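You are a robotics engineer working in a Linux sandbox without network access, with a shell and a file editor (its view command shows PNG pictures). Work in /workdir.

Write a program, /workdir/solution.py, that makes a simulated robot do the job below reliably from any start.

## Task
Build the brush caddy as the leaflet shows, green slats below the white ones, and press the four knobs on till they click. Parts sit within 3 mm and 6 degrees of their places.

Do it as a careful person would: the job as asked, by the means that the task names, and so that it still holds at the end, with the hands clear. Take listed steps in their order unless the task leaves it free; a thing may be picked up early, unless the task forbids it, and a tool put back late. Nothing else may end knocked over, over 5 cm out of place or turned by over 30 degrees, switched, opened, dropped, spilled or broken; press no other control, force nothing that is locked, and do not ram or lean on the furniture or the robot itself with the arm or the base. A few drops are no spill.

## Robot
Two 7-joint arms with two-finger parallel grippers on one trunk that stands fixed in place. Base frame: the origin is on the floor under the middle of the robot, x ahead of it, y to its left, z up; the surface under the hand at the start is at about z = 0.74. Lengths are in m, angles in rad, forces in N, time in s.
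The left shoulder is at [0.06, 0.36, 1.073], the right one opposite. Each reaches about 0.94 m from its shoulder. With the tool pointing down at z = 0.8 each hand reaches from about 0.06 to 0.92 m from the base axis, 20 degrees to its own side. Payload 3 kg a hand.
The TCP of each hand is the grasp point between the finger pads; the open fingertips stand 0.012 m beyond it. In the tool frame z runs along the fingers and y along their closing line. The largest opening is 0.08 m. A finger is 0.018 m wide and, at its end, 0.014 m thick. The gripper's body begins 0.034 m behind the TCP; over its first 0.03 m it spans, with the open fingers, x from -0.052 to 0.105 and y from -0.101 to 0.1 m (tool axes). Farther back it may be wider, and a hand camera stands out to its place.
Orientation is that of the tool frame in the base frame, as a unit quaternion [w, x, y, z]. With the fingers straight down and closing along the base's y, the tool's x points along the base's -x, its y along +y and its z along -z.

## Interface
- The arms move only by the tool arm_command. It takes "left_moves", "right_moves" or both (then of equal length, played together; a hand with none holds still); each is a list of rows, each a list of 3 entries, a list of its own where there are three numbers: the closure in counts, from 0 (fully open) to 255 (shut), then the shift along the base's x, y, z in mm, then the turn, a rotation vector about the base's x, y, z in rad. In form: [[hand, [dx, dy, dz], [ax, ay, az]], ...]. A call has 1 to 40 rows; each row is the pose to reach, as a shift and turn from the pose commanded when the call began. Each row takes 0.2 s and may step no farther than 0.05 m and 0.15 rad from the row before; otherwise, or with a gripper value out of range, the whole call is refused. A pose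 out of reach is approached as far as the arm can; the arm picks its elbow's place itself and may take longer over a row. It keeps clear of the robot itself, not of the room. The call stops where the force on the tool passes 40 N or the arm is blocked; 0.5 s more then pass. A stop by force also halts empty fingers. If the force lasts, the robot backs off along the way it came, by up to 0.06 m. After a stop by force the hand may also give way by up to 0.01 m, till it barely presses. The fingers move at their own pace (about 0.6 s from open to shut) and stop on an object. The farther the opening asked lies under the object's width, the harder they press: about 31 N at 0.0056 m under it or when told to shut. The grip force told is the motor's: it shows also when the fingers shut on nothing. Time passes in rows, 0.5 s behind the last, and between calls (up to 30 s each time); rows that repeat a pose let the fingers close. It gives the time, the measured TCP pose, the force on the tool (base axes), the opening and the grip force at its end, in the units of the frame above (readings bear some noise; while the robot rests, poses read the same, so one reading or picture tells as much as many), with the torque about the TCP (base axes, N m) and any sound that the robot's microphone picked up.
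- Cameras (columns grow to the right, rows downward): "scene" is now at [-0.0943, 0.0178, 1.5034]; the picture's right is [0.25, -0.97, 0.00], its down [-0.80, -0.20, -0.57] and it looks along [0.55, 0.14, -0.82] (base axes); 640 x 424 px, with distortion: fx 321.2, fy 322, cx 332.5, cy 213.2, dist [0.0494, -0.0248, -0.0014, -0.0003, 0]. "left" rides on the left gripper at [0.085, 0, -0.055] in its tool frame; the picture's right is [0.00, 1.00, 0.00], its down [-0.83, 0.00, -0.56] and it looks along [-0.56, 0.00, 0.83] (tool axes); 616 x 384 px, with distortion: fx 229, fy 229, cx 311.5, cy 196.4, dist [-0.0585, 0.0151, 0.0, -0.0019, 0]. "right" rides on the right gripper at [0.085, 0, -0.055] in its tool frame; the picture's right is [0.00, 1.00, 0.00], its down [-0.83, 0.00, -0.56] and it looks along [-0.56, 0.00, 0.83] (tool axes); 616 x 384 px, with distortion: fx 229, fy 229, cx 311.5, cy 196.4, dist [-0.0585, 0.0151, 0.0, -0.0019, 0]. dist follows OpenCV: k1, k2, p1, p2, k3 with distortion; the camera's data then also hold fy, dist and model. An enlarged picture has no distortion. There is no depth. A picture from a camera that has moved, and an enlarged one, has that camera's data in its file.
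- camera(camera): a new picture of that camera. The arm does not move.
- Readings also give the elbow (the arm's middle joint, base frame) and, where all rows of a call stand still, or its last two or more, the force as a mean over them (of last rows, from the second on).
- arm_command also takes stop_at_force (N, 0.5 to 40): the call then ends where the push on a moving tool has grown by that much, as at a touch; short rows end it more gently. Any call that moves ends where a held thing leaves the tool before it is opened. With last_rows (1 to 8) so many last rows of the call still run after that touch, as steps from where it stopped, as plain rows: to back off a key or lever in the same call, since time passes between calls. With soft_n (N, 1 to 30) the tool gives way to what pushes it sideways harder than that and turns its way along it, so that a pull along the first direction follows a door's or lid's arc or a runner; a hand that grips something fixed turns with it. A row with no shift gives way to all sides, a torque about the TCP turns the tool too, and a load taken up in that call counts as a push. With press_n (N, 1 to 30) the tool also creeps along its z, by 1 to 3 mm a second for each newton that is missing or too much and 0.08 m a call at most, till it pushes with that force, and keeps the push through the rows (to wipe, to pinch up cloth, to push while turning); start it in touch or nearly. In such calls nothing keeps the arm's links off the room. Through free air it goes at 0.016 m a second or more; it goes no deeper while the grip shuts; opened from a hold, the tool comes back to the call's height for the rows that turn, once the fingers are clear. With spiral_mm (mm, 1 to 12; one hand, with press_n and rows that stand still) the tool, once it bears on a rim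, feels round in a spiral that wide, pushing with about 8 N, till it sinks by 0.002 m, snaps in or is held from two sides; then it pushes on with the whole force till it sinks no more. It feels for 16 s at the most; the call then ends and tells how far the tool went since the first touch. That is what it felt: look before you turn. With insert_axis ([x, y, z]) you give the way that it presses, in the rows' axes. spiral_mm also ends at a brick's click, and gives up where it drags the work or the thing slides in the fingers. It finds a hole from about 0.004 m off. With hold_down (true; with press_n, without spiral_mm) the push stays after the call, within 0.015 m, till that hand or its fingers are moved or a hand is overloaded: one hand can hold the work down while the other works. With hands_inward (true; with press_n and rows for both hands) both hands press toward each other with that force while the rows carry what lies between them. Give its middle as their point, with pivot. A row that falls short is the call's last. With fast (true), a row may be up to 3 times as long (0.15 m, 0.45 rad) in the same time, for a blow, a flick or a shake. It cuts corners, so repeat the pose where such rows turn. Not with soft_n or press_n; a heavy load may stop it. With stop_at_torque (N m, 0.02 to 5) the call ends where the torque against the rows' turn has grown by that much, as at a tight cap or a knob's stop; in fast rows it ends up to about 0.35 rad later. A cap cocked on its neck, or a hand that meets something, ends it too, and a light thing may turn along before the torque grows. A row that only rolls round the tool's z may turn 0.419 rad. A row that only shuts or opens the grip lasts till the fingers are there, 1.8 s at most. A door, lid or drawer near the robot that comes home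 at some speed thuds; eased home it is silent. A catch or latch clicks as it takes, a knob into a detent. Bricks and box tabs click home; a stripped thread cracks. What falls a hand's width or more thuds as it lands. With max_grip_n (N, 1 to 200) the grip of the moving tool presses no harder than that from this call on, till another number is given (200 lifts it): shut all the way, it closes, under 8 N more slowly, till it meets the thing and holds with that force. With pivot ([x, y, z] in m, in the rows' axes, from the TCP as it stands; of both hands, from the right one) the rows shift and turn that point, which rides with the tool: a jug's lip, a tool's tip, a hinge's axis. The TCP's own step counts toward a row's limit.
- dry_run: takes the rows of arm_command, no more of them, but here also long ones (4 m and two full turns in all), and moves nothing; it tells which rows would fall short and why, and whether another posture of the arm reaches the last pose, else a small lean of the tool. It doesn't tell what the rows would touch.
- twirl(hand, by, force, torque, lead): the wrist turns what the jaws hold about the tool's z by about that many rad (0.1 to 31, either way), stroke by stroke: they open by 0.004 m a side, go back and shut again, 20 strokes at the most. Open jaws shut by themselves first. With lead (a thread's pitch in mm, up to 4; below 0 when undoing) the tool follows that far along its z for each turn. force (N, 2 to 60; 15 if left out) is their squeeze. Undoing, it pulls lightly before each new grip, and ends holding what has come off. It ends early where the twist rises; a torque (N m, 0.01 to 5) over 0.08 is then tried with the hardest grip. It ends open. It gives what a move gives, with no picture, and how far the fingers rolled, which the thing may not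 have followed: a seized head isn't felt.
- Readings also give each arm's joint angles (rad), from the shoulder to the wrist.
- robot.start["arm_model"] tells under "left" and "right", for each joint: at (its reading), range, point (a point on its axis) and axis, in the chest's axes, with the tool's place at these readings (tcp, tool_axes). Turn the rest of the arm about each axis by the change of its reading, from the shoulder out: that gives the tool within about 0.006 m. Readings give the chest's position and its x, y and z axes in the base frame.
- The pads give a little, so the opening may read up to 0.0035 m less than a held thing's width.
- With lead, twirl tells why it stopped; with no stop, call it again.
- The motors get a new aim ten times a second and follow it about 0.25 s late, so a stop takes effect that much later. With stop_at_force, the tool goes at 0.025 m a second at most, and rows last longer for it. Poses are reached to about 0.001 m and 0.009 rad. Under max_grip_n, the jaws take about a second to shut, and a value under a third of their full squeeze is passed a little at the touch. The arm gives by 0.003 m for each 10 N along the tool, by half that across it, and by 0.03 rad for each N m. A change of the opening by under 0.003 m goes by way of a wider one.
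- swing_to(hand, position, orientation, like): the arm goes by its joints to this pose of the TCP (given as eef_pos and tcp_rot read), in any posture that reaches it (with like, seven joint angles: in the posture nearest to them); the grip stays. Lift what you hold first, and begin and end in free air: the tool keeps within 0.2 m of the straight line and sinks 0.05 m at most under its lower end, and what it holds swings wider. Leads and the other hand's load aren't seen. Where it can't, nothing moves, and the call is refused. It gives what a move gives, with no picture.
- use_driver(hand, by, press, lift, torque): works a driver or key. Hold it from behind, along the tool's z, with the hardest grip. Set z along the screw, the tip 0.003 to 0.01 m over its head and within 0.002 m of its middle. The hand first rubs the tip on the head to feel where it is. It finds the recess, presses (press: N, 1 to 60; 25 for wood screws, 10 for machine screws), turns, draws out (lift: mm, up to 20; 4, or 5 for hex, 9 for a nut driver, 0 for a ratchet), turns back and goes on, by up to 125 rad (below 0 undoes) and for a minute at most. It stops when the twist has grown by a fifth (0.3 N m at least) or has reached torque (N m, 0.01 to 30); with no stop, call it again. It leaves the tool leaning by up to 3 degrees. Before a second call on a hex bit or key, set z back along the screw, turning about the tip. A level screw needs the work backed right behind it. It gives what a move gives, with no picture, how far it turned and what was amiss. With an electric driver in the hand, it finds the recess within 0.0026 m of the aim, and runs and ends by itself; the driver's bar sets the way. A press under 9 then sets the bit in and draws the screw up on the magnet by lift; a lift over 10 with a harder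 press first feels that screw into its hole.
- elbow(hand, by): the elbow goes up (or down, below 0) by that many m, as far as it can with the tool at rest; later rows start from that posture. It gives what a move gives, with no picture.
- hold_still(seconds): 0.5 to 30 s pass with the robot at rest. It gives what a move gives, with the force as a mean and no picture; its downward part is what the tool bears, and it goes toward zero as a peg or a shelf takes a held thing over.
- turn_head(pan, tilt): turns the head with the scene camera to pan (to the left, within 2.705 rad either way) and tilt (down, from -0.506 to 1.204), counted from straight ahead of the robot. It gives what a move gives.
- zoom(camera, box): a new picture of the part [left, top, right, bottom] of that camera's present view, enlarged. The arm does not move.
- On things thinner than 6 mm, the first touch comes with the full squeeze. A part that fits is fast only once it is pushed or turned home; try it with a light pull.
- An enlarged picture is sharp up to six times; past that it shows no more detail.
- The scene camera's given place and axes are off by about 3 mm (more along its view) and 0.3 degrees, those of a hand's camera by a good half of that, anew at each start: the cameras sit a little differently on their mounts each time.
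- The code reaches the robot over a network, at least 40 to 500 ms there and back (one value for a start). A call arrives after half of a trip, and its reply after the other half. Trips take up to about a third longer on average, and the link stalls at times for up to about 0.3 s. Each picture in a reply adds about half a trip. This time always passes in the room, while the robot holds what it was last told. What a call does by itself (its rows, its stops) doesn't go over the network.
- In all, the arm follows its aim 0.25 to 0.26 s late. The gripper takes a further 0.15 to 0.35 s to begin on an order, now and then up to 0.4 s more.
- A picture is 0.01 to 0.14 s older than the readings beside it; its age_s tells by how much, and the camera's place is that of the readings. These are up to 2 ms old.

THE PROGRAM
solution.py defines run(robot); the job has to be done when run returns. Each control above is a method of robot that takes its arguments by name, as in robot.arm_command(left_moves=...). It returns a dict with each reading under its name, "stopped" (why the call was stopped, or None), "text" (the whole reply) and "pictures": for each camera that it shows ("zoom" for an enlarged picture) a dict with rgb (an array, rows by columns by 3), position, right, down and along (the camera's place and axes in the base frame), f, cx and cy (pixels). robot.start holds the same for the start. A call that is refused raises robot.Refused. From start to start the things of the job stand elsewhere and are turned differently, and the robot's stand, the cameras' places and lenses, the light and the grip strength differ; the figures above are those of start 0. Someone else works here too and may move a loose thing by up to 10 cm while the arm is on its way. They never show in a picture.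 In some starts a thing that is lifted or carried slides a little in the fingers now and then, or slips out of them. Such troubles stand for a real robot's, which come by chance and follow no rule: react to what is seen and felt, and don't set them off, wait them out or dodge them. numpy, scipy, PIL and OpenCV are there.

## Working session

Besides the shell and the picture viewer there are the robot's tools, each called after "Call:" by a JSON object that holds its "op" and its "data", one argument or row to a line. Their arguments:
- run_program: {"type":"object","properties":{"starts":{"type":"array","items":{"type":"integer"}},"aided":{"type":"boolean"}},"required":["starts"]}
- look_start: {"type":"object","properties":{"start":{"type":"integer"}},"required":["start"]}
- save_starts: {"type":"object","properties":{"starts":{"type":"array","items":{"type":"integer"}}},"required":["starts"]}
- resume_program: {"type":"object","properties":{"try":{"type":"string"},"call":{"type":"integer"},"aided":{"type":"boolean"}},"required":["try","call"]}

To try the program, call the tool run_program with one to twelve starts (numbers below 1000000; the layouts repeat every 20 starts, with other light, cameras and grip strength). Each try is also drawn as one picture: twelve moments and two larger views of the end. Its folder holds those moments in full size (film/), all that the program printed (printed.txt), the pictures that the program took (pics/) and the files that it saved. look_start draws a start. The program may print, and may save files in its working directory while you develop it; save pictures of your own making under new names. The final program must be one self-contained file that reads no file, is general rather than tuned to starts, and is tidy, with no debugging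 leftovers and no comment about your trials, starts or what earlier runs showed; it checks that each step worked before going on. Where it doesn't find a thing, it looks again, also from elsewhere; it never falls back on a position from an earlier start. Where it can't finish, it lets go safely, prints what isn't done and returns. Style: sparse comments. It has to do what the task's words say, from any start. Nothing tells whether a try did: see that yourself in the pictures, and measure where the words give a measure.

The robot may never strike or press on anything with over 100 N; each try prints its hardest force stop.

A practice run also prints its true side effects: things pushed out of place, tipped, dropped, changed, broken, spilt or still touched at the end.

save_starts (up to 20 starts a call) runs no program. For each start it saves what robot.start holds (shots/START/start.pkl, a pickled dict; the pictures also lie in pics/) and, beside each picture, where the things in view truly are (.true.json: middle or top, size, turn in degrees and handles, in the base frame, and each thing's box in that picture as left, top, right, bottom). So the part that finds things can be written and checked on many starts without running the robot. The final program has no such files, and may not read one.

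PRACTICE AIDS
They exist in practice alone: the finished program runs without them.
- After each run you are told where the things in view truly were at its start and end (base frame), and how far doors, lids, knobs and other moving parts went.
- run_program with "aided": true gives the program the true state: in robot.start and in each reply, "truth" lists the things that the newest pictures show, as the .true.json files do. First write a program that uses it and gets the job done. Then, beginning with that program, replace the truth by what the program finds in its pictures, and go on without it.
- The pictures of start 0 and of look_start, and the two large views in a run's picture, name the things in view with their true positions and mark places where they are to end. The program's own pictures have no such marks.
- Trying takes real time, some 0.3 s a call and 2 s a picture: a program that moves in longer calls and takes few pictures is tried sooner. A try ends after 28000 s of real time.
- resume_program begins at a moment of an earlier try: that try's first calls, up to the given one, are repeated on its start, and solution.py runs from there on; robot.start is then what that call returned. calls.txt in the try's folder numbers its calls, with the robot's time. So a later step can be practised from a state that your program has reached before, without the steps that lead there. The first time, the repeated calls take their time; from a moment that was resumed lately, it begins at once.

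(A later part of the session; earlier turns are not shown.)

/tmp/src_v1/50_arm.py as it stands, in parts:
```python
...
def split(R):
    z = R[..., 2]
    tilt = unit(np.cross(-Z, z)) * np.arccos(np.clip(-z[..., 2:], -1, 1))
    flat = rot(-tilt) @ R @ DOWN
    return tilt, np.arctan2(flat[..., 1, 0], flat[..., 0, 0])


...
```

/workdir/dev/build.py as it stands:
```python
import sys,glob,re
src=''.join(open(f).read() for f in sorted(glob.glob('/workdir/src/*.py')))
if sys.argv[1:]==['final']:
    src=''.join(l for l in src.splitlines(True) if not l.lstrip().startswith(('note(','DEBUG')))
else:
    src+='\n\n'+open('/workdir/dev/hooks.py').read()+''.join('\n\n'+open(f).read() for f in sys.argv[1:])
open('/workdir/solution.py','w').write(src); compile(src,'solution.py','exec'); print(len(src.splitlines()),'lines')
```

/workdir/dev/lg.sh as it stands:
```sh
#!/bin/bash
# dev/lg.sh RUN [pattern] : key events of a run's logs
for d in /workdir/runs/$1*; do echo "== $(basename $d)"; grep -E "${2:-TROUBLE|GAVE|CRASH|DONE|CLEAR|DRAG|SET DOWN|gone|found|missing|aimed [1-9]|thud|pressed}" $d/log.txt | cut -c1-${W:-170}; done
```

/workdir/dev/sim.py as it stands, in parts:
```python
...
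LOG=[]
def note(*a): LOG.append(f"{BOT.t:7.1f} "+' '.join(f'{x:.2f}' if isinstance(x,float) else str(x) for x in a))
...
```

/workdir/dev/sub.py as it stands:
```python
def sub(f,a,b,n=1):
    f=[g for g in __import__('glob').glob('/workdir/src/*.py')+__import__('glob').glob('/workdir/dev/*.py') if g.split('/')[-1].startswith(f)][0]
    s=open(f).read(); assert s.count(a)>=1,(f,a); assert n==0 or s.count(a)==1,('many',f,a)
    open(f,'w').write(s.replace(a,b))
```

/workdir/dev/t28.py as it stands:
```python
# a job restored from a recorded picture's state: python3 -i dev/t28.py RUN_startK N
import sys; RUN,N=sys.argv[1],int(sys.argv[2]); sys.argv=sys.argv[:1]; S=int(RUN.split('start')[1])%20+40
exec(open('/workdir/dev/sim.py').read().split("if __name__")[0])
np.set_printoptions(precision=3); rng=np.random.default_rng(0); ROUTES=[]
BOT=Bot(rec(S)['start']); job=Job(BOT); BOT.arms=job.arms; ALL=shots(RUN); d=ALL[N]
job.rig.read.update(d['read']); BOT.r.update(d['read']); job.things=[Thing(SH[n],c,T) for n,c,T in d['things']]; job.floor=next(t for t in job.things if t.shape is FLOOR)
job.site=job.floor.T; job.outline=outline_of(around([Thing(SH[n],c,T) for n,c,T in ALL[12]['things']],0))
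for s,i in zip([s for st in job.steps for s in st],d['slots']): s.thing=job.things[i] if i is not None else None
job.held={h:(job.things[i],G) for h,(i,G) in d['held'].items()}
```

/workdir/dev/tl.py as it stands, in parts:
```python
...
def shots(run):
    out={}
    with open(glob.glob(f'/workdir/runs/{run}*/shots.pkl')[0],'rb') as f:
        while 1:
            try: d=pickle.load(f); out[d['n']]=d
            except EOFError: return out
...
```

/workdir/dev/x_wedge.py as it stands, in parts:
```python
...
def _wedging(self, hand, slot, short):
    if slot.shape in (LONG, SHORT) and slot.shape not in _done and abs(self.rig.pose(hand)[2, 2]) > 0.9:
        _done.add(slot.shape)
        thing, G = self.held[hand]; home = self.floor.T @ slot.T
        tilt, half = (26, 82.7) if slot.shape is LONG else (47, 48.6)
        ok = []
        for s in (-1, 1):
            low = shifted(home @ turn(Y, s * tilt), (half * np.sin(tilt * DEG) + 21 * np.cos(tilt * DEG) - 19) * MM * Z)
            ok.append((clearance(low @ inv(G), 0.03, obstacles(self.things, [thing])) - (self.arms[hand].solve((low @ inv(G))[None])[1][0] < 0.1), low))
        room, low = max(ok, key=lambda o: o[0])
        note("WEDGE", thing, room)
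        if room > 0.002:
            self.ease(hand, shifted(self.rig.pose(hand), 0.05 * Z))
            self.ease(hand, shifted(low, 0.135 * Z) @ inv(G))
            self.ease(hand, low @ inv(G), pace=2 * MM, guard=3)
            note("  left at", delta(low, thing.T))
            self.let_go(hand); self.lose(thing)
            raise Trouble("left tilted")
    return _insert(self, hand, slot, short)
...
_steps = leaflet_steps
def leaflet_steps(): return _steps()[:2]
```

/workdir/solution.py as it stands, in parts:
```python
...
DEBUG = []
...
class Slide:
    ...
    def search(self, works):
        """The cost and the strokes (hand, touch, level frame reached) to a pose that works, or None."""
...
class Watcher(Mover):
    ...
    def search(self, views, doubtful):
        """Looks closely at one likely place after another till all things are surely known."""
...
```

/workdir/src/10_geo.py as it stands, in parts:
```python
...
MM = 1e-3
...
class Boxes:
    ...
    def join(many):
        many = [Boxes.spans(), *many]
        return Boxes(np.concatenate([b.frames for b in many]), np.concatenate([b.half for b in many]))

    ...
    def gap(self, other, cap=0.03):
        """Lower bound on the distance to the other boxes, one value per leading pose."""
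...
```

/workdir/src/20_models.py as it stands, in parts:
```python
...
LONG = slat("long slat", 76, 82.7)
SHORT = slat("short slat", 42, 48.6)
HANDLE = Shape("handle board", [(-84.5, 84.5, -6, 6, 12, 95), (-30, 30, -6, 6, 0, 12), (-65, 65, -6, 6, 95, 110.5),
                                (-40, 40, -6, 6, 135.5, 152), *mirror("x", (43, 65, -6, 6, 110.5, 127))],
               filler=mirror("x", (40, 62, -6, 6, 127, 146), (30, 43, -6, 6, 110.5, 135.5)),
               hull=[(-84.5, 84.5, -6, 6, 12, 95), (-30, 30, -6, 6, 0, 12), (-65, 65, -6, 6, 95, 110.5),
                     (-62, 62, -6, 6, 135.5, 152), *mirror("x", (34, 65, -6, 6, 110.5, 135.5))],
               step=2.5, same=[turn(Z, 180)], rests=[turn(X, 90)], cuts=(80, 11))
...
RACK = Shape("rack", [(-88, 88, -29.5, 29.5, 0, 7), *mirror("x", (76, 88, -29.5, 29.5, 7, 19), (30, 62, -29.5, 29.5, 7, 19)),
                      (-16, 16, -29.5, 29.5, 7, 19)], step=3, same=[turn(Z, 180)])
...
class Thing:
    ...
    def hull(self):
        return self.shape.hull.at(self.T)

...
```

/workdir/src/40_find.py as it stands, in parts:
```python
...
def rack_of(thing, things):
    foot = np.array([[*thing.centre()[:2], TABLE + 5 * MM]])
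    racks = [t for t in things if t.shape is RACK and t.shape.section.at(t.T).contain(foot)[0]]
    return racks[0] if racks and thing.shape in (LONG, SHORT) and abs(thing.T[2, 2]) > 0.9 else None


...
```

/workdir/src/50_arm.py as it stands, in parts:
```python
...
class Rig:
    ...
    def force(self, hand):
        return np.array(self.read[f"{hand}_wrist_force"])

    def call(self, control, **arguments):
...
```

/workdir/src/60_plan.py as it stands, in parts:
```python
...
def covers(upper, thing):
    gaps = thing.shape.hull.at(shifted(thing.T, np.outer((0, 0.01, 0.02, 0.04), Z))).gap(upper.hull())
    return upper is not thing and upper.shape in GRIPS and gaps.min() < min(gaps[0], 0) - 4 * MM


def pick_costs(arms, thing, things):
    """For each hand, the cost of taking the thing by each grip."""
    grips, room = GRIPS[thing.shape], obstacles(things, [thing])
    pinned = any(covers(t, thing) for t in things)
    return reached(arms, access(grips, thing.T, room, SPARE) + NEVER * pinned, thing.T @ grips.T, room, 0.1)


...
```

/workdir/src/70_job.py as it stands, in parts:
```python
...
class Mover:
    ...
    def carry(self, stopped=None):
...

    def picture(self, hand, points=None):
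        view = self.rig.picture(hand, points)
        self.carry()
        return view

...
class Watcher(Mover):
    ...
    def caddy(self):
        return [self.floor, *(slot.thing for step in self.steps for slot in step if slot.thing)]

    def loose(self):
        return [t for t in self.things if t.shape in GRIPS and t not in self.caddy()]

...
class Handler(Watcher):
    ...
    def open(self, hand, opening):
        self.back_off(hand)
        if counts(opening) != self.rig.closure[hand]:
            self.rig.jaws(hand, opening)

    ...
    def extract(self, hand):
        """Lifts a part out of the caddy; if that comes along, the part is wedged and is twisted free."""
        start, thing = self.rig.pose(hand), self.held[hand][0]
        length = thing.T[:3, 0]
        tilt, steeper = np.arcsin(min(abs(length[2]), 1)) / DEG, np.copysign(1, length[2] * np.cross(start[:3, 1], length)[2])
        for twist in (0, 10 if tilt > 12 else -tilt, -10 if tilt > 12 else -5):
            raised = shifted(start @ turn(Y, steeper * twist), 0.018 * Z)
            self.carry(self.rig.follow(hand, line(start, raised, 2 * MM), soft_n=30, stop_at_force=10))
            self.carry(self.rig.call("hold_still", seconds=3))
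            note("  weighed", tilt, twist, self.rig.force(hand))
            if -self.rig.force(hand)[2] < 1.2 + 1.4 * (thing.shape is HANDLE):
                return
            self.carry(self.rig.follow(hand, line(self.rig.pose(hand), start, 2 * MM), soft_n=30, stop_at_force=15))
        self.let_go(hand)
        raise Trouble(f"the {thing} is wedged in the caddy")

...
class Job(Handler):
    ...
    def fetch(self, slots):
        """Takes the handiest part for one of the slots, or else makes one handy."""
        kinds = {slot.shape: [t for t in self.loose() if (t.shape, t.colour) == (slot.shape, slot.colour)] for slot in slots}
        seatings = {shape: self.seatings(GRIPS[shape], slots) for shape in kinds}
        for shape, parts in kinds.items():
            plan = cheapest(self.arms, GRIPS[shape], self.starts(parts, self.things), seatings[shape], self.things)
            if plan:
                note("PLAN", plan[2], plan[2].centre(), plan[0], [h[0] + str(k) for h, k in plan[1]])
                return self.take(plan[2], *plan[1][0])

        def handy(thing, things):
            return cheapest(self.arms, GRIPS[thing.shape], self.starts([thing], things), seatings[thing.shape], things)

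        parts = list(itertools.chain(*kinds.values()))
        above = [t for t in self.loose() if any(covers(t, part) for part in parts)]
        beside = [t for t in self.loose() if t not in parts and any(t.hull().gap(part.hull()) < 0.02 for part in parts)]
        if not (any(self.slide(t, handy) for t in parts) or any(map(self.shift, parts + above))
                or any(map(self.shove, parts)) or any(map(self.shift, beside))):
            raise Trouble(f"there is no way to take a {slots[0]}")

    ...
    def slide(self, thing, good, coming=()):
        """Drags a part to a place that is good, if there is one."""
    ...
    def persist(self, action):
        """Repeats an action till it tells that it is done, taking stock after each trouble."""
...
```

View /workdir/pics/show.png

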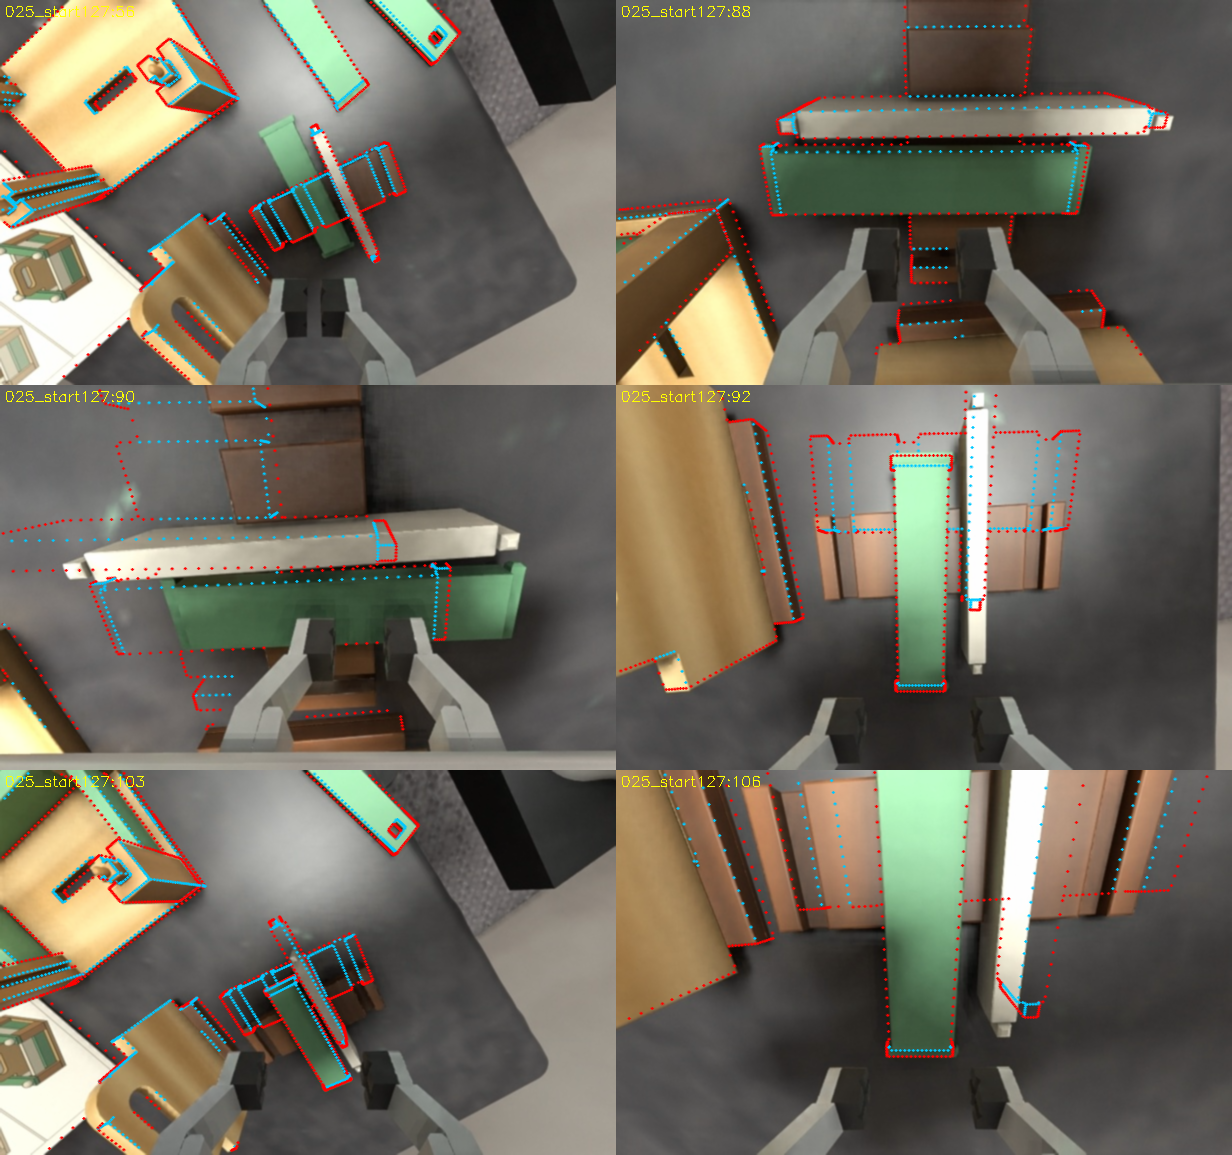

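```bash
cd /workdir; export OMP_NUM_THREADS=1; grep -H "DRAG" runs/0{17,18,19,20,21,22}_*/log.txt | sed 's/runs\///; s/\/log.txt//; s/array//g' | cut -c1-150; python3 - <<'E'
exec(open('/workdir/dev/tl.py').read())
import os
out=[]
for f in sorted(glob.glob('runs/0*/shots.pkl')):
    run=f.split('/')[1]
    if run[:3]<'017': continue
    A=shots(run); ks=[k for k in sorted(A) if A[k]['things']]
    if len(ks)<30: continue
    a=[T for n,c,T in A[ks[12]]['things'] if n in('rack','holder')]; b=[T for n,c,T in A[ks[-1]]['things'] if n in('rack','holder')]
    d=[min(np.linalg.norm((T-U)[:2,3]) for U in b) for T in a]
    if max(d)>0.006: print(run,(np.array(d)*1000).round())
E
```

```text
017_start80:  534.6 c297 p68 DRAG green short slat [0.6  0.19 0.75] (6.664547413346561, [('left', ([0.61, 0.23]))])
017_start80:  920.9 c524 p113 DRAG white long slat [0.46 0.33 0.75] (7.134529446776773, [('left', ([0.45, 0.36]))])
017_start80: 1116.8 c628 p134 DRAG top rail [0.28 0.38 0.75] (14.42255819162051, [('right', ([0.3 , 0.37])), ('left', ([0.3 , 0.37]))])
017_start80: 1146.0 c648 p142 DRAG top rail [0.28 0.38 0.75] (20.07936994629409, [('right', ([0.27, 0.32])), ('left', ([0.27, 0.31]))])
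017_start80: 1172.3 c666 p150 DRAG top rail [0.28 0.38 0.75] None
017_start80: 1204.5 c684 p158 DRAG top rail [0.28 0.38 0.75] (20.032510012847382, [('right', ([0.27, 0.32])), ('left', ([0.27, 0.32]))])
017_start80: 1232.0 c703 p166 DRAG top rail [0.28 0.38 0.75] None
017_start80: 1266.9 c721 p174 DRAG top rail [0.28 0.38 0.75] (20.01433005184528, [('right', ([0.27, 0.32])), ('left', ([0.27, 0.31]))])
019_start100:  532.4 c276 p65 DRAG green short slat [0.6  0.19 0.75] (7.941184639979338, [('left', ([0.61, 0.24]))])
019_start100:  885.0 c469 p107 DRAG white long slat [0.46 0.32 0.75] (6.863123276132541, [('left', ([0.46, 0.35]))])
019_start100: 1096.8 c581 p130 DRAG top rail [0.28 0.38 0.75] (13.264130231322742, [('right', ([0.3 , 0.37])), ('right', ([0.3 , 0.37]))])
019_start103:  848.1 c495 p113 DRAG top rail [0.32 0.16 0.75] (6.627067423564485, [('right', ([0.32, 0.22]))])
020_start108: 1817.1 c1006 p259 DRAG white long slat [0.38 0.09 0.76] (8.21717004622775, [('right', ([0.37, 0.02]))])
020_start109: 1792.8 c1016 p245 DRAG top rail [ 0.32 -0.02  0.75] (7.8111999999999995, [('left', ([0.31, 0.03]))])
020_start112: 1041.3 c612 p148 DRAG white long slat [0.67 0.16 0.75] (9.332070688578455, [('left', ([0.74, 0.21]))])
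020_start112: 1268.4 c749 p175 DRAG top rail [0.44 0.1  0.75] (8.30976479109296, [('right', ([0.37, 0.1 ]))])
020_start112: 1281.7 c756 p176 DRAG top rail [0.44 0.1  0.75] (8.285436785926885, [('right', ([0.37, 0.1 ]))])
020_start112: 1379.3 c822 p193 DRAG top rail [0.37 0.1  0.75] (4.9799999999999995, [('right', ([0.35, 0.1 ]))])
020_start113: 1033.9 c611 p147 DRAG white long slat [0.61 0.05 0.75] (5.227197551196598, [('right', ([0.61, 0.05]))])
021_start115:  725.4 c410 p90 DRAG white long slat [0.72 0.16 0.75] (12.380258472398141, [('right', ([ 0.71, -0.02]))])
021_start116:  605.2 c280 p64 DRAG green short slat [0.7  0.09 0.75] (21.893199116092525, [('right', ([0.72, 0.02]))])
021_start116:  644.9 c299 p67 DRAG green short slat [0.72 0.02 0.75] (7.436637061435917, [('right', ([0.72, 0.02]))])
021_start117:  782.3 c420 p95 DRAG white long slat [0.47 0.36 0.77] (13.977402030559547, [('left', ([0.48, 0.38]))])
021_start119:  443.0 c233 p54 DRAG green long slat [0.67 0.34 0.75] (7.8366370614359155, [('left', ([0.71, 0.38]))])
021_start119:  586.5 c324 p71 DRAG green short slat [0.66 0.02 0.75] (7.957542408551992, [('right', ([ 0.64, -0.07]))])
021_start119:  975.7 c548 p120 DRAG white long slat [0.49 0.24 0.75] (13.899584903961147, [('left', ([0.48, 0.27]))])
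021_start120:  615.3 c332 p78 DRAG green short slat [0.6  0.19 0.75] (7.396416989919955, [('left', ([0.61, 0.24]))])
021_start120: 1032.5 c568 p130 DRAG white long slat [0.45 0.32 0.75] (6.289443609745364, [('left', ([0.46, 0.35]))])
021_start120: 1248.8 c682 p152 DRAG top rail [0.27 0.38 0.75] None
021_start120: 1248.8 c682 p152 DRAG top rail [0.27 0.38 0.75] None
021_start120: 1315.3 c708 p160 DRAG top rail [0.28 0.38 0.75] (8.378554256473095, [('left', ([0.3 , 0.37]))])
021_start120: 1422.5 c769 p171 DRAG top rail [0.29 0.37 0.75] (6.056450880151062, [('left', ([0.3 , 0.37]))])
022_start121:  329.8 c184 p47 DRAG post [ 0.6  -0.08  0.76] (10.446076571675235, [('left', ([ 0.67, -0.08]))])
022_start121:  343.2 c191 p48 DRAG post [ 0.6  -0.08  0.76] (10.446076571675237, [('left', ([ 0.67, -0.08]))])
022_start121: 1129.3 c638 p148 DRAG white long slat [0.79 0.29 0.75] (10.617538349016462, [('left', ([0.79, 0.29])), ('left', ([0.78, 0.29]))])
022_start124:  787.0 c387 p92 DRAG green long slat [0.32 0.25 0.76] (7.8092526982340225, [('left', ([0.31, 0.32]))])
022_start124:  875.2 c436 p105 DRAG green long slat [0.31 0.27 0.75] (6.973300744804272, [('left', ([0.32, 0.3 ]))])
022_start124:  961.4 c482 p113 DRAG green long slat [0.32 0.3  0.75] (5.2847660862192605, [('left', ([0.32, 0.3 ]))])
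022_start125:  709.0 c318 p72 DRAG green short slat [ 0.47 -0.04  0.75] (13.692888690189706, [('left', ([ 0.51, -0.03]))])
022_start125: 1175.5 c534 p118 DRAG white long slat [0.22 0.28 0.75] (8.368478934352677, [('right', ([0.22, 0.28]))])
022_start125: 1272.0 c582 p126 DRAG white long slat [0.22 0.28 0.75] (8.535206319304205, [('right', ([0.23, 0.26]))])
022_start125: 1497.2 c690 p151 DRAG white short slat [0.6  0.18 0.75] (11.339488306441527, [('left', ([0.64, 0.26]))])
022_start125: 1767.3 c814 p175 DRAG top rail [0.33 0.11 0.75] (11.63000622080276, [('right', ([0.27, 0.14]))])
017_start89 [0. 9. 0.]
022_start124 [2. 1. 7.]
025_start127 [ 0.  1. 47.]
```

```bash
cd /workdir; export OMP_NUM_THREADS=1; python3 - <<'E'
exec(open('/workdir/dev/sub.py').read())
sub('70','''        parts = list(itertools.chain(*kinds.values()))
        above = [t for t in self.loose() if any(covers(t, part) for part in parts)]
        beside = [t for t in self.loose() if t not in parts and any(t.hull().gap(part.hull()) < 0.02 for part in parts)]
        if not (any(self.slide(t, handy) for t in parts) or any(map(self.shift, parts + above))
                or any(map(self.shove, parts)) or any(map(self.shift, beside))):
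''','''        def beside(some):
            return [t for t in self.loose() if t not in parts and any(t.hull().gap(part.hull()) < 0.02 for part in some)]

        parts = list(itertools.chain(*kinds.values()))
        above = [t for t in self.loose() if any(covers(t, part) for part in parts)]
        perched = [t for t in parts if perches(t, self.things)]
        if not (any(self.slide(t, handy) for t in parts if t not in perched) or any(map(self.shift, beside(perched) + parts + above))
                or any(map(self.shove, parts)) or any(map(self.shift, beside(parts)))):
''')
sub('60','''def pick_costs(''','''def perches(thing, things):
    """Whether a part lies on top of a rack, which a drag would take along."""
    return not rack_of(thing, things) and any(t.shape is RACK and covers(thing, t) for t in things)


def pick_costs(''')
E
cat > /tmp/t.py <<'E'
import sys; A=sys.argv[1:]; sys.argv=['x']+A[:2]
exec(open('/workdir/dev/t28.py').read())
job.rig.closure=dict(d['closure'])
print([str(t) for t in job.loose() if perches(t,job.things)])
try:
    for _ in range(int(A[2])): job.persist(functools.partial(job.advance,len(job.caddy())+1))
except Trouble as e: print('gave up',e)
print('\n'.join(l[:140] for l in LOG if any(w in l for w in ('PLAN','SHIFT','DRAG','SET D','TROUB','SHOVE'))))
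E
python3 /tmp/t.py 025_start127 88 1; python3 /tmp/t.py 022_start124 93 1; awk '$1>505 && $1<1000' runs/022_start124/log.txt | grep -v "swing\|caddy d\|held\|beside\|regis" | cut -c1-150 | grep -v "aimed\|down\|closed\|seated\|ON\|meet"
```

```text
['green long slat']
    0.0 SHIFT white long slat [0.433 0.396 0.765] 8.69
   18.6 SET DOWN white long slat [ 0.526 -0.02   0.761]
   36.3 PLAN green long slat [0.463 0.368 0.764] 12.10 ['l804', 'r440']
[]
    0.0 DRAG green long slat [0.317 0.245 0.758] (np.float64(7.8082916705406795), [('left', array([0.311, 0.315]))])
   25.5 DRAG green long slat [0.311 0.315 0.758] (np.float64(5.462172601970013), [('left', array([0.311, 0.315]))])
   41.9 SHIFT white long slat [0.278 0.248 0.746] 4.89
   62.0 SET DOWN white long slat [0.395 0.119 0.746]
   75.3 PLAN green long slat [0.311 0.315 0.758] 18.71 ['r319', 'l248']
  507.3 c245 p59   spot green long slat 0.98 0.98 d[ 0.7 -0.2 -0. ] r[0.  0.  0.1]
  517.1 c250 p59 TROUBLE the green long slat slipped out of the right hand 
  579.2 c287 p70   found [array([0.36, 0.2 , 0.87])] green long slat [0.32 0.24 0.76] [-0.08  0.95  0.29] 0.75;
  579.2 c287 p70   missing []
  579.2 c287 p70 PLAN green short slat [ 0.47 -0.37  0.75] 11.72 ['r254', 'l145']
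  595.6 c292 p71   spot green short slat 0.92 0.99 d[1.  0.  0.2] r[-0. -0.  0.]
  602.0 c295 p72   spot green short slat 0.82 0.99 d[-0.5  0.  -0. ] r[-0.   0.1 -0. ]
  652.2 c323 p78    > arm_command {'soft_n': 30, 'stop_at_force': 3} row 8 (left hand): the force on the tool changed by as much as w | None [[1.7, 0.
  657.1 c324 p78   wiggled 75.02 [-0.2  0.3 -0.1] 
  669.9 c330 p79 PLAN green short slat [ 0.63 -0.45  0.75] 13.51 ['r460', 'l143']
  684.7 c336 p80   spot green short slat 0.80 0.99 d[-1.4  0.  -0.3] r[ 0.  -0.1 -0. ]
  691.5 c339 p81   spot green short slat 0.90 0.99 d[-0.1  0.   0.1] r[ 0.   0.1 -0. ]
  787.0 c387 p92 DRAG green long slat [0.32 0.25 0.76] (7.8092526982340225, [('left', array([0.31, 0.32]))])
  796.4 c392 p93   spot green long slat 0.88 0.98 d[-0.5 -0.2  0.6] r[ 0.  -0.1 -0. ]
  800.0 c394 p93    > arm_command {'soft_n': 30, 'stop_at_force': 3} row 10 (left hand): the force on the tool changed by as much as  | None [[-0.9, 1
  806.0 c395 p93   stroke 12 None [0.6 0.1 0.3] d[2.6 0.1 4.2] r[0.  0.  0.1]
  808.9 c398 p94   dragged 0.16 d[-2.7 -4.3 13.2] r[ 0.6 -7.4 -2.3]
  808.9 c398 p94 TROUBLE the green long slat did not slide as it should 
  854.6 c426 p102   doubtful white long slat [0.27 0.25 0.75] 0.31
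  854.6 c426 p102   doubtful green long slat [0.33 0.3  0.76] 0.09
  875.2 c436 p105   found [array([0.27, 0.25, 0.75])] green long slat [0.31 0.27 0.75] [ 0.    0.94 -0.33] 0.75; white long slat [0.27 0.26 0.75] [ 0.
  875.2 c436 p105   missing []
  875.2 c436 p105 DRAG green long slat [0.31 0.27 0.75] (6.973300744804272, [('left', array([0.32, 0.3 ]))])
  884.5 c439 p106   spot green long slat 0.95 1.00 d[-0.4  0.2  0.6] r[ 0.   0.2 -0.1]
  888.1 c441 p106    > arm_command {'soft_n': 30, 'stop_at_force': 3} row 9 (left hand): the force on the tool changed by as much as w | None [[0.4, 0
  892.9 c442 p106   stroke 7 None [ 1.1 -0.3  1.6] d[-2.1  0.3  2.9] r[0.  0.1 0.3]
  895.8 c445 p107   dragged 0.74 d[-23.   -1.7  -5.1] r[ 0.  12.1 -4.3]
  898.8 c447 p107    > arm_command {'soft_n': 30, 'stop_at_force': 3} row 11 (left hand): the force on the tool changed by as much as  | None [[-0.1, 
  903.8 c448 p107   stroke 6 None [ 0.6 -1.1 -0.1] d[-2.  -0.   2.9] r[ 0.1 -0.1 -0.2]
  906.7 c451 p108   dragged 0.48 d[-22.4  -1.1  -3.5] r[ 0.  11.4 -4. ]
  910.0 c453 p108    > arm_command {'soft_n': 30, 'stop_at_force': 3} row 13 (left hand): the force on the tool changed by as much as  | None [[-0.3, 
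  915.5 c454 p108   stroke 6 None [ 0.4 -0.7  3. ] d[-0.6  0.1 -0. ] r[ 0.1 -0.2  0.1]
  918.5 c457 p109   dragged 0.48 d[-5.3  0.3  0.7] r[ 0.   5.2 -1.8]
  921.0 c459 p109    > arm_command {'soft_n': 30, 'stop_at_force': 3} row 13 (left hand): the force on the tool changed by as much as  | None [[0.1, 1
  925.7 c460 p109   stroke 3 None [ 0.  -1.4  2.2] d[-0.1 -0.   0.2] r[ 0.2 -0.  -0.1]
  928.7 c463 p110   dragged 0.46 d[1.2 0.2 0.5] r[ 0.   4.3 -1.5]
  930.8 c465 p110    > arm_command {'soft_n': 30, 'stop_at_force': 3} row 14 (left hand): the force on the tool changed by as much as  | None [[0.0, -
  935.5 c466 p110   stroke 2 None [0.5 0.  1.3] d[-0.1 -0.4  0.1] r[-0. -0.  0.]
  938.7 c469 p111   dragged 0.44 d[1.4 0.  0.1] r[ 0.   4.  -1.4]
  940.9 c471 p111    > arm_command {'soft_n': 30, 'stop_at_force': 3} row 14 (left hand): the force on the tool changed by as much as  | None [[0.5, 0
  945.6 c472 p111   stroke 2 None [ 0.  -1.3  3.8] d[-0.3 -0.1 -0.6] r[-0.1 -0.   0.1]
  948.6 c475 p112   dragged 0.44 d[ 0.4 -0.  -0.1] r[ 0.   3.8 -1.3]
  950.8 c477 p112    > arm_command {'soft_n': 30, 'stop_at_force': 3} row 14 (left hand): the force on the tool changed by as much as  | None [[0.7, -
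  955.7 c478 p112   stroke 2 None [0.2 0.7 0.9] d[-0.3  0.1 -0.2] r[-0.1 -0.   0.1]
  958.6 c481 p113   dragged 0.44 d[-0.9  0.   0.1] r[ 0.   3.6 -1.3]
  961.4 c482 p113 DRAG green long slat [0.32 0.3  0.75] (5.2847660862192605, [('left', array([0.32, 0.3 ]))])
  969.6 c485 p114   spot green long slat 0.34 0.77 d[0.9 1.7 4.7] r[ 0.   0.4 -0.1]
  969.6 c485 p114 TROUBLE the green long slat is not where it was 
```

```bash
cd /workdir; export OMP_NUM_THREADS=1; python3 - <<'E'
s=open('dev/x_wedge.py').read()
s=s.replace("for s in (-1, 1):","for s, more in itertools.product((-1, 1), range(0, 45, 4)):").replace("DEG) - 19) * MM","DEG) - 19 + more) * MM")
s=s.replace("room, low = max(ok, key=lambda o: o[0])","room, low = max(ok, key=lambda o: (o[0] > 0.002) - o[1][2, 3])").replace('note("WEDGE", thing, room)','note("WEDGE", thing, room, low[2, 3])')
s=s.replace("(26, 82.7) if slot.shape is LONG else (47, 48.6)","(25, 82.7) if slot.shape is LONG else (48, 48.6)").replace("slot.shape in (LONG, SHORT) and slot.shape not in _done","slot.shape is LONG and id(slot) not in _done").replace("_done.add(slot.shape)","_done.add(id(slot))")
s=s.replace("def leaflet_steps(): return _steps()[:2]","def leaflet_steps(): return [_steps()[0], _steps()[1][:2]]")
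open('dev/x_wedge.py','w').write(s)
E
python3 dev/build.py dev/x_wedge.py
```

```text
2486 lines
```

Call:
{"op": "run_program", "data": {
  "starts": [123,128]
}}

```text
start 123: the program ran to its end; ended at 685 s after 347 calls; force stops 0; side effects: none; picture: runs/026_start123/film.png
truly, at the start (base frame, m): caddy floor middle [0.462, 0.116, 0.799], turned -88.0 degrees; grooved post middle [0.587, 0.022, 0.782], turned -65.0 degrees; grooved post middle [0.544, -0.236, 0.782], turned -162.0 degrees; grooved post middle [0.295, -0.29, 0.782], turned -93.0 degrees; grooved post middle [0.471, -0.222, 0.782], turned 117.0 degrees; long slat middle [0.385, 0.39, 0.765], turned -87.0 degrees; long slat middle [0.477, 0.395, 0.765], turned -87.0 degrees; long slat middle [0.657, 0.167, 0.746], turned 127.0 degrees; long slat middle [0.431, 0.392, 0.765], turned -87.0 degrees; short slat middle [0.397, -0.216, 0.746], turned 107.0 degrees; short slat middle [0.325, -0.062, 0.746], turned 92.0 degrees; short slat middle [0.66, 0.002, 0.746], turned 104.0 degrees; short slat middle [0.658, -0.137, 0.746], turned -105.0 degrees; handle board middle [0.612, 0.359, 0.821], turned -118.0 degrees; top rail middle [0.327, 0.356, 0.746], turned 5.0 degrees; top rail middle [0.322, 0.157, 0.746], turned 180.0 degrees
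truly, at the end (base frame, m): caddy floor middle [0.464, 0.113, 0.799], turned -88.0 degrees; grooved post middle [0.526, 0.023, 0.794], turned 91.0 degrees; grooved post middle [0.41, 0.018, 0.794], turned 2.0 degrees; grooved post middle [0.403, 0.203, 0.794], turned -88.0 degrees; grooved post middle [0.519, 0.207, 0.794], turned -178.0 degrees; long slat middle [0.522, 0.116, 0.773], turned 92.0 degrees; long slat middle [0.407, 0.11, 0.773], turned 92.0 degrees; long slat middle [0.657, 0.167, 0.746], turned 127.0 degrees; long slat middle [0.431, 0.392, 0.765], turned -87.0 degrees; short slat middle [0.397, -0.216, 0.746], turned 107.0 degrees; short slat middle [0.325, -0.062, 0.746], turned 92.0 degrees; short slat middle [0.66, 0.002, 0.746], turned 104.0 degrees; short slat middle [0.658, -0.137, 0.746], turned -105.0 degrees; handle board middle [0.612, 0.359, 0.821], turned -118.0 degrees; top rail middle [0.327, 0.356, 0.746], turned 5.0 degrees; top rail middle [0.322, 0.157, 0.746], turned 180.0 degrees

start 128: the program ran to its end; ended at 749 s after 369 calls; force stops 0; side effects: none; picture: runs/026_start128/film.png
truly, at the start (base frame, m): caddy floor middle [0.476, 0.102, 0.799], turned -84.0 degrees; grooved post middle [0.565, -0.299, 0.782], turned -126.0 degrees; grooved post middle [0.491, -0.401, 0.782], turned 64.0 degrees; grooved post middle [0.732, -0.131, 0.782], turned 69.0 degrees; grooved post middle [0.258, -0.268, 0.782], turned -1.0 degrees; long slat middle [0.286, 0.308, 0.746], turned 168.0 degrees; long slat middle [0.435, 0.357, 0.765], turned -92.0 degrees; long slat middle [0.481, 0.355, 0.765], turned -92.0 degrees; long slat middle [0.389, 0.358, 0.765], turned -92.0 degrees; short slat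 middle [0.457, -0.225, 0.746], turned 81.0 degrees; short slat middle [0.612, -0.127, 0.746], turned 166.0 degrees; short slat middle [0.267, -0.115, 0.746], turned 18.0 degrees; short slat middle [0.411, -0.382, 0.746], turned 81.0 degrees; handle board middle [0.554, 0.336, 0.821], turned -91.0 degrees; top rail middle [0.32, 0.172, 0.746], turned -153.0 degrees; top rail middle [0.275, 0.008, 0.746], turned 0.0 degrees
truly, at the end (base frame, m): caddy floor middle [0.475, 0.099, 0.799], turned -85.0 degrees; grooved post middle [0.409, 0.186, 0.794], turned -85.0 degrees; grooved post middle [0.425, 0.002, 0.794], turned 5.0 degrees; grooved post middle [0.541, 0.012, 0.794], turned 95.0 degrees; grooved post middle [0.524, 0.196, 0.794], turned -175.0 degrees; long slat middle [0.417, 0.093, 0.773], turned -85.0 degrees; long slat middle [0.533, 0.103, 0.773], turned 95.0 degrees; long slat middle [0.481, 0.355, 0.765], turned -92.0 degrees; long slat middle [0.389, 0.358, 0.765], turned -92.0 degrees; short slat middle [0.457, -0.225, 0.746], turned 81.0 degrees; short slat middle [0.612, -0.127, 0.746], turned 166.0 degrees; short slat middle [0.267, -0.115, 0.746], turned 18.0 degrees; short slat middle [0.411, -0.382, 0.746], turned 81.0 degrees; handle board middle [0.554, 0.336, 0.821], turned -91.0 degrees; top rail middle [0.32, 0.172, 0.746], turned -153.0 degrees; top rail middle [0.275, 0.008, 0.746], turned 0.0 degrees
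```

```bash
cd /workdir; W=165 dev/lg.sh 026 'WEDGE|left at|TROUBLE|GAVE|CRASH|DONE|SHIFT|SHOVE|UNDO|adopted|SET DOWN|  found|weighed|DRAG'
```

```text
== 026_start123
  346.3 c178 p43 WEDGE green long slat 0.01 0.82
  370.5 c182 p43   left at d[ 0.3  0.2 -0.3] r[-0.3 -0.4 -0.3]
  374.5 c184 p43 TROUBLE left tilted 
  427.8 c220 p54   found [array([0.41, 0.11, 0.82])] green long slat [0.41 0.11 0.8 ] [ 0.35 -0.02 -0.94] 0.79;
  427.8 c220 p54 SHIFT green long slat [0.41 0.11 0.8 ] 0.09
  454.9 c232 p56   weighed 20.73 0 [-0.2 -0.1 -3.5]
  463.8 c235 p56   weighed 20.73 10 [-0.8  0.6 -0.1]
  478.8 c244 p58 WEDGE green long slat 0.01 0.81
  502.7 c248 p58   left at d[ 0.   0.3 -0. ] r[ 0.2  0.3 -0.2]
  506.4 c250 p58 TROUBLE left tilted 
  562.1 c287 p69   found [array([0.52, 0.12, 0.81])] green long slat [0.52 0.12 0.8 ] [-0.36 -0.    0.93] 0.67;
  562.1 c287 p69 SHIFT green long slat [0.52 0.12 0.8 ] 0.09
  590.6 c299 p71   weighed 21.00 0 [-0.5  0.9 -3.6]
  599.5 c302 p71   weighed 21.00 10 [ 0.   0.2 -1. ]
  680.2 c345 p79 DONE
== 026_start128
  373.4 c184 p43 WEDGE green long slat 0.00 0.82
  397.2 c188 p43   left at d[-0.1  0.2 -0.3] r[-0.2  0.4 -0. ]
  401.0 c190 p43 TROUBLE left tilted 
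  457.0 c226 p54   found [array([0.53, 0.11, 0.82])] green long slat [0.53 0.11 0.8 ] [-0.36  0.01  0.93] 0.82;
  457.0 c226 p54 SHIFT green long slat [0.53 0.11 0.8 ] 0.09
  485.5 c238 p56   weighed 21.13 0 [-1.1  0.3 -2.2]
  494.6 c241 p56   weighed 21.13 10 [-0.2  0.4  0.4]
  591.0 c294 p67 WEDGE green long slat 0.01 0.81
  615.5 c298 p67   left at d[-0.5  0.3  0.3] r[-0.2  0.   0.1]
  619.3 c300 p67 TROUBLE left tilted 
  676.1 c337 p78   found [array([0.42, 0.09, 0.81])] green long slat [0.42 0.1  0.8 ] [-0.36 -0.01  0.93] 0.80;
  676.1 c337 p78 SHIFT green long slat [0.42 0.1  0.8 ] 0.09
  706.0 c349 p80   weighed 20.80 0 [-0.2  0.  -4.7]
  714.9 c352 p80   weighed 20.80 10 [0.2 0.8 0.3]
  743.5 c367 p83 DONE
```

```bash
cd /workdir; export OMP_NUM_THREADS=1; python3 - <<'E'
exec(open('/workdir/dev/sub.py').read())
sub('70','''            self.carry(self.rig.call("hold_still", seconds=3))
            note("  weighed", tilt, twist, self.rig.force(hand))
            if -self.rig.force(hand)[2] < 1.2 + 1.4 * (thing.shape is HANDLE):
''','''            if self.rig.weigh(hand) < 1.4 + 1.2 * (thing.shape is HANDLE):
''')
sub('50','''    def picture(self, hand, points=None):''','''    def weigh(self, hand):
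        loads = []
        for _ in range(4):
            self.call("hold_still", seconds=0.5)
            loads.append(-self.force(hand)[2])
        note("  weighed", np.array(loads))
        return np.mean(loads)

    def picture(self, hand, points=None):''')
E
awk '$1>175 && $1<560' runs/022_start121/log.txt | grep -v "swing\|caddy d\|beside\|regis" | cut -c1-140 | grep -v "aimed\|meet" | sed -n '1,6p;28,80p'
```

```text
  177.3 c98 p25 INJECT post [ 0.58 -0.03  0.93] hazard 1.00 14 23
  178.5 c99 p25 TROUBLE the post slipped out of the left hand 
  229.0 c135 p36   found [array([ 0.58, -0.03,  0.93])] post [ 0.6  -0.08  0.76] [-0. -1. -0.] 0.60;
  229.0 c135 p36   missing []
  229.0 c135 p36 PLAN post [ 0.44 -0.23  0.78] 1.23 ['r3']
  237.4 c138 p37   spot post 0.98 0.99 d[ 0.5  0.4 -0. ] r[ -0.   -0.  178.4]
  343.2 c191 p48 DRAG post [ 0.6  -0.08  0.76] (10.446076571675237, [('left', array([ 0.67, -0.08]))])
  343.2 c192 p49   spot post 0.88 0.99 d[-0.  -0.   0.3] r[ 0. -0.  0.]
  347.0 c194 p49    > arm_command {'soft_n': 30, 'stop_at_force': 3} row 6 (left hand): the force on the tool changed by as much as w | None
  351.8 c195 p49   stroke 12 None [-0.1 -0.5  5.3] d[0.1 0.2 0.3] r[-0.1 -0.1 -0. ]
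  354.2 c198 p50   dragged 0.83 d[-0.  -2.7 -2.1] r[ 2.3 -0.   0. ]
  355.8 c200 p50    > arm_command {'soft_n': 30, 'stop_at_force': 3} row 5 (left hand): the force on the tool changed by as much as w | None
  358.4 c201 p50   stroke 3 None [-1.2 -0.9  4. ] d[-1.  -0.   0.2] r[-0.1 -0.4  0.3]
  360.9 c204 p51   dragged 0.83 d[-0.  -1.9 -1.9] r[ 1.9 -0.   0. ]
  362.2 c206 p51    > arm_command {'soft_n': 30, 'stop_at_force': 3} row 6 (left hand): the force on the tool changed by as much as w | None
  364.8 c207 p51   stroke 1 None [-0.6 -0.7  1.6] d[-0.2  0.4 -0.3] r[ 0.1 -0.1 -0.1]
  367.2 c210 p52   dragged 0.80 d[-0.  -0.3 -0.9] r[1. 0. 0.]
  369.3 c211 p52 PLAN post [ 0.67 -0.08  0.76] 13.46 ['r27', 'l78']
  381.4 c217 p53   spot post 0.99 0.99 d[ 0.   1.3 -1.1] r[  0.   0. -90.]
  381.4 c217 p53 PLAN post [ 0.67 -0.07  0.76] 14.13 ['r31', 'l77']
  384.4 c220 p54   spot post 0.99 0.99 d[ 0.2  0.  -0.3] r[0. 0. 0.]
  390.4 c223 p55   spot post 0.98 0.99 d[-0.3  0.  -0.1] r[0. 0. 0.]
  391.5 c224 p55   closed 30.10 [0.3 0.1 0.4] d[0.1 0.2 0.6] r[ 0.1  0.1 -0.1]
  393.7 c225 p55  ON (9.8, ['r0', 'l79'], array([-92.,  58.,  54.]))
  405.4 c233 p57   held 2 d[ 0.2 -0.3  0.2] r[-0.1  0.1  0. ] 0.80 0.80 
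  411.1 c237 p59   held 2 d[ 0.1 -0.2  0.2] r[-0. -0.  0.] 0.73 0.73 
  416.9 c239 p59   closed 29.90 [0.1 0.3 0.6] d[-0.4 -0.2 -0.1] r[-0.1 -0.2 -0.4]
  423.8 c242 p59  ON (0.7, ['l0'], array([-92.,  58.,  54.]))
  430.9 c246 p60   held 1 d[-0.5 -0.2  0.3] r[-0.2  0.4 -0. ] 0.60 0.66 
  434.9 c249 p61   held 1 d[-0.7 -0.2  0.5] r[-0.1  0.5 -0. ] 0.59 0.65 
  437.4 c251 p61    > arm_command {'soft_n': 30, 'stop_at_force': 3} row 15 (left hand): the force on the tool changed by as much as  | None
  440.9 c251 p61   down 94.13 of 3.00 [-0.4 -0.2 -0.8] [0.   0.   0.03] 
  443.3 c252 p61   wiggled 84.13 [1.  0.7 0.4] 
  450.5 c253 p61   down 2.83 of 3.00 [-1.1 -0.1  0.8] [ 0.03 -0.07 -0.01] 
  455.9 c257 p62   seated d[0.  0.4 0.7] r[ -0.    0.1 -90.4] 0.69
  458.5 c260 p63   seated d[ 0.2 -0.3 -0.1] r[  0.    0.  -89.8] 0.78
  465.2 c263 p64   seated d[0.3 0.1 0.2] r[  0.   -0.  -89.9] 0.77
  465.2 c263 p64 TROUBLE the post did not settle in its place 
  496.6 c289 p72   missing []
  496.6 c289 p72 SHIFT post [0.68 0.17 0.79] 1.47
  505.2 c293 p73   spot post 0.92 0.98 d[-0.1 -0.2  0. ] r[-0.  -0.  -1.5]
  511.8 c296 p74   spot post 0.94 0.99 d[-0.1 -0.1  0. ] r[0.  0.  0.3]
  513.1 c297 p74   closed 29.70 [ 0.2 -0.7 -0.2] d[-0.3  0.3 -0.1] r[ 0.1 -0.1 -0.1]
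  518.7 c298 p74  ON (11.0, ['l0', 'r78'], array([-92.,  58.,  54.]))
  530.4 c305 p76   held 2 d[-0.1 -0.2  0.1] r[-0.2 -0.  -0. ] 0.91 0.91 
  533.9 c309 p78   held 2 d[-0.2 -0.2  0.2] r[-0.2 -0.  -0. ] 0.85 0.85 
  537.5 c311 p78   closed 29.80 [ 1.3 -0.1  1.2] d[ 0.3 -0.1 -0.2] r[ 0.1 -0.1 -0. ]
  545.5 c315 p78  ON (0.6, ['r0'], array([-92.,  58.,  54.]))
  553.3 c320 p79   held 1 d[-0.  -0.1  0.2] r[-0. -0.  0.] 0.92 0.92 
  556.1 c323 p80   held 1 d[-0.  -0.1  0.2] r[-0. -0.  0.] 0.92 0.92 
```

```bash
cd /workdir; export OMP_NUM_THREADS=1; python3 dev/build.py final; cat > dev/lint.py <<'E'
import ast,re,collections
src=open('/workdir/solution.py').read(); tree=ast.parse(src)
loads=collections.Counter(n.id for n in ast.walk(tree) if isinstance(n,ast.Name) and isinstance(n.ctx,ast.Load))
attrs=collections.Counter(n.attr for n in ast.walk(tree) if isinstance(n,ast.Attribute) and isinstance(n.ctx,ast.Load))
import builtins
defined=set(dir(builtins))
for n in ast.walk(tree):
    if isinstance(n,(ast.FunctionDef,ast.ClassDef)): defined.add(n.name)
    if isinstance(n,ast.Name) and isinstance(n.ctx,ast.Store): defined.add(n.id)
    if isinstance(n,ast.arg): defined.add(n.arg)
    if isinstance(n,ast.alias): defined.add(n.asname or n.name)
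    if isinstance(n,ast.ExceptHandler) and n.name: defined.add(n.name)
print('undefined',[k for k in loads if k not in defined])
for n in tree.body:
    names=[a.asname or a.name for a in n.names] if isinstance(n,(ast.Import,ast.ImportFrom)) else [x.id for t in n.targets for x in ast.walk(t) if isinstance(x,ast.Name) and isinstance(x.ctx,ast.Store)] if isinstance(n,ast.Assign) else []
    for k in names:
        if not loads[k]: print('unused global',k)
for n in ast.walk(tree):
    if isinstance(n,(ast.FunctionDef,ast.ClassDef)) and not loads[n.name]+attrs[n.name] and not n.name.startswith('__'): print('unused def',n.name)
    if isinstance(n,ast.Attribute) and isinstance(n.ctx,ast.Store) and not attrs[n.attr]: print('unused attr',n.attr,n.lineno)
    if isinstance(n,ast.FunctionDef):
        L={x.id for x in ast.walk(n) if isinstance(x,ast.Name) and isinstance(x.ctx,ast.Load)}
        S={x.id for x in ast.walk(n) if isinstance(x,ast.Name) and isinstance(x.ctx,ast.Store)}|{a.arg for a in n.args.args}|{h.name for h in ast.walk(n) if isinstance(h,ast.ExceptHandler) and h.name}
        if S-L-{'_','self'}: print('unused in',n.name,S-L-{'_','self'})
print('long lines',sum(len(l)>140 for l in src.splitlines()),'comments',sum('#' in l for l in src.splitlines()))
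print([i+1 for i,l in enumerate(src.splitlines()) if re.search(r'note\(|DEBUG|traceback|delta\(|open\(',l)])
E
python3 dev/lint.py; grep -n "  # " solution.py | cut -c1-60 | head -20; awk 'length>140{print FILENAME":"FNR": "length}' solution.py
```

```text
2381 lines
undefined []
unused in orient {'tumbled'}
unused def run
unused in caddy_fit {'colour'}
unused in persist {'trouble'}
long lines 7 comments 18
[1938, 1947, 2017, 2071]
421:        if thing.colour == "white":  # its shaded sides 
557:        good += area @ np.maximum(own, 0.55 * grey * (th
925:    SWIVEL = np.array([0, 0, 0, 0, 0, 0, 0.12])  # the w
1056:        miss = (self.pose(hand) - path[-1])[:3, 3]  # h
1648:        legs = legs or self.route(hand, goal, BASES.gro
solution.py:700: 141
solution.py:1415: 150
solution.py:1481: 141
solution.py:1486: 142
solution.py:1586: 144
solution.py:1848: 141
solution.py:1902: 142
```

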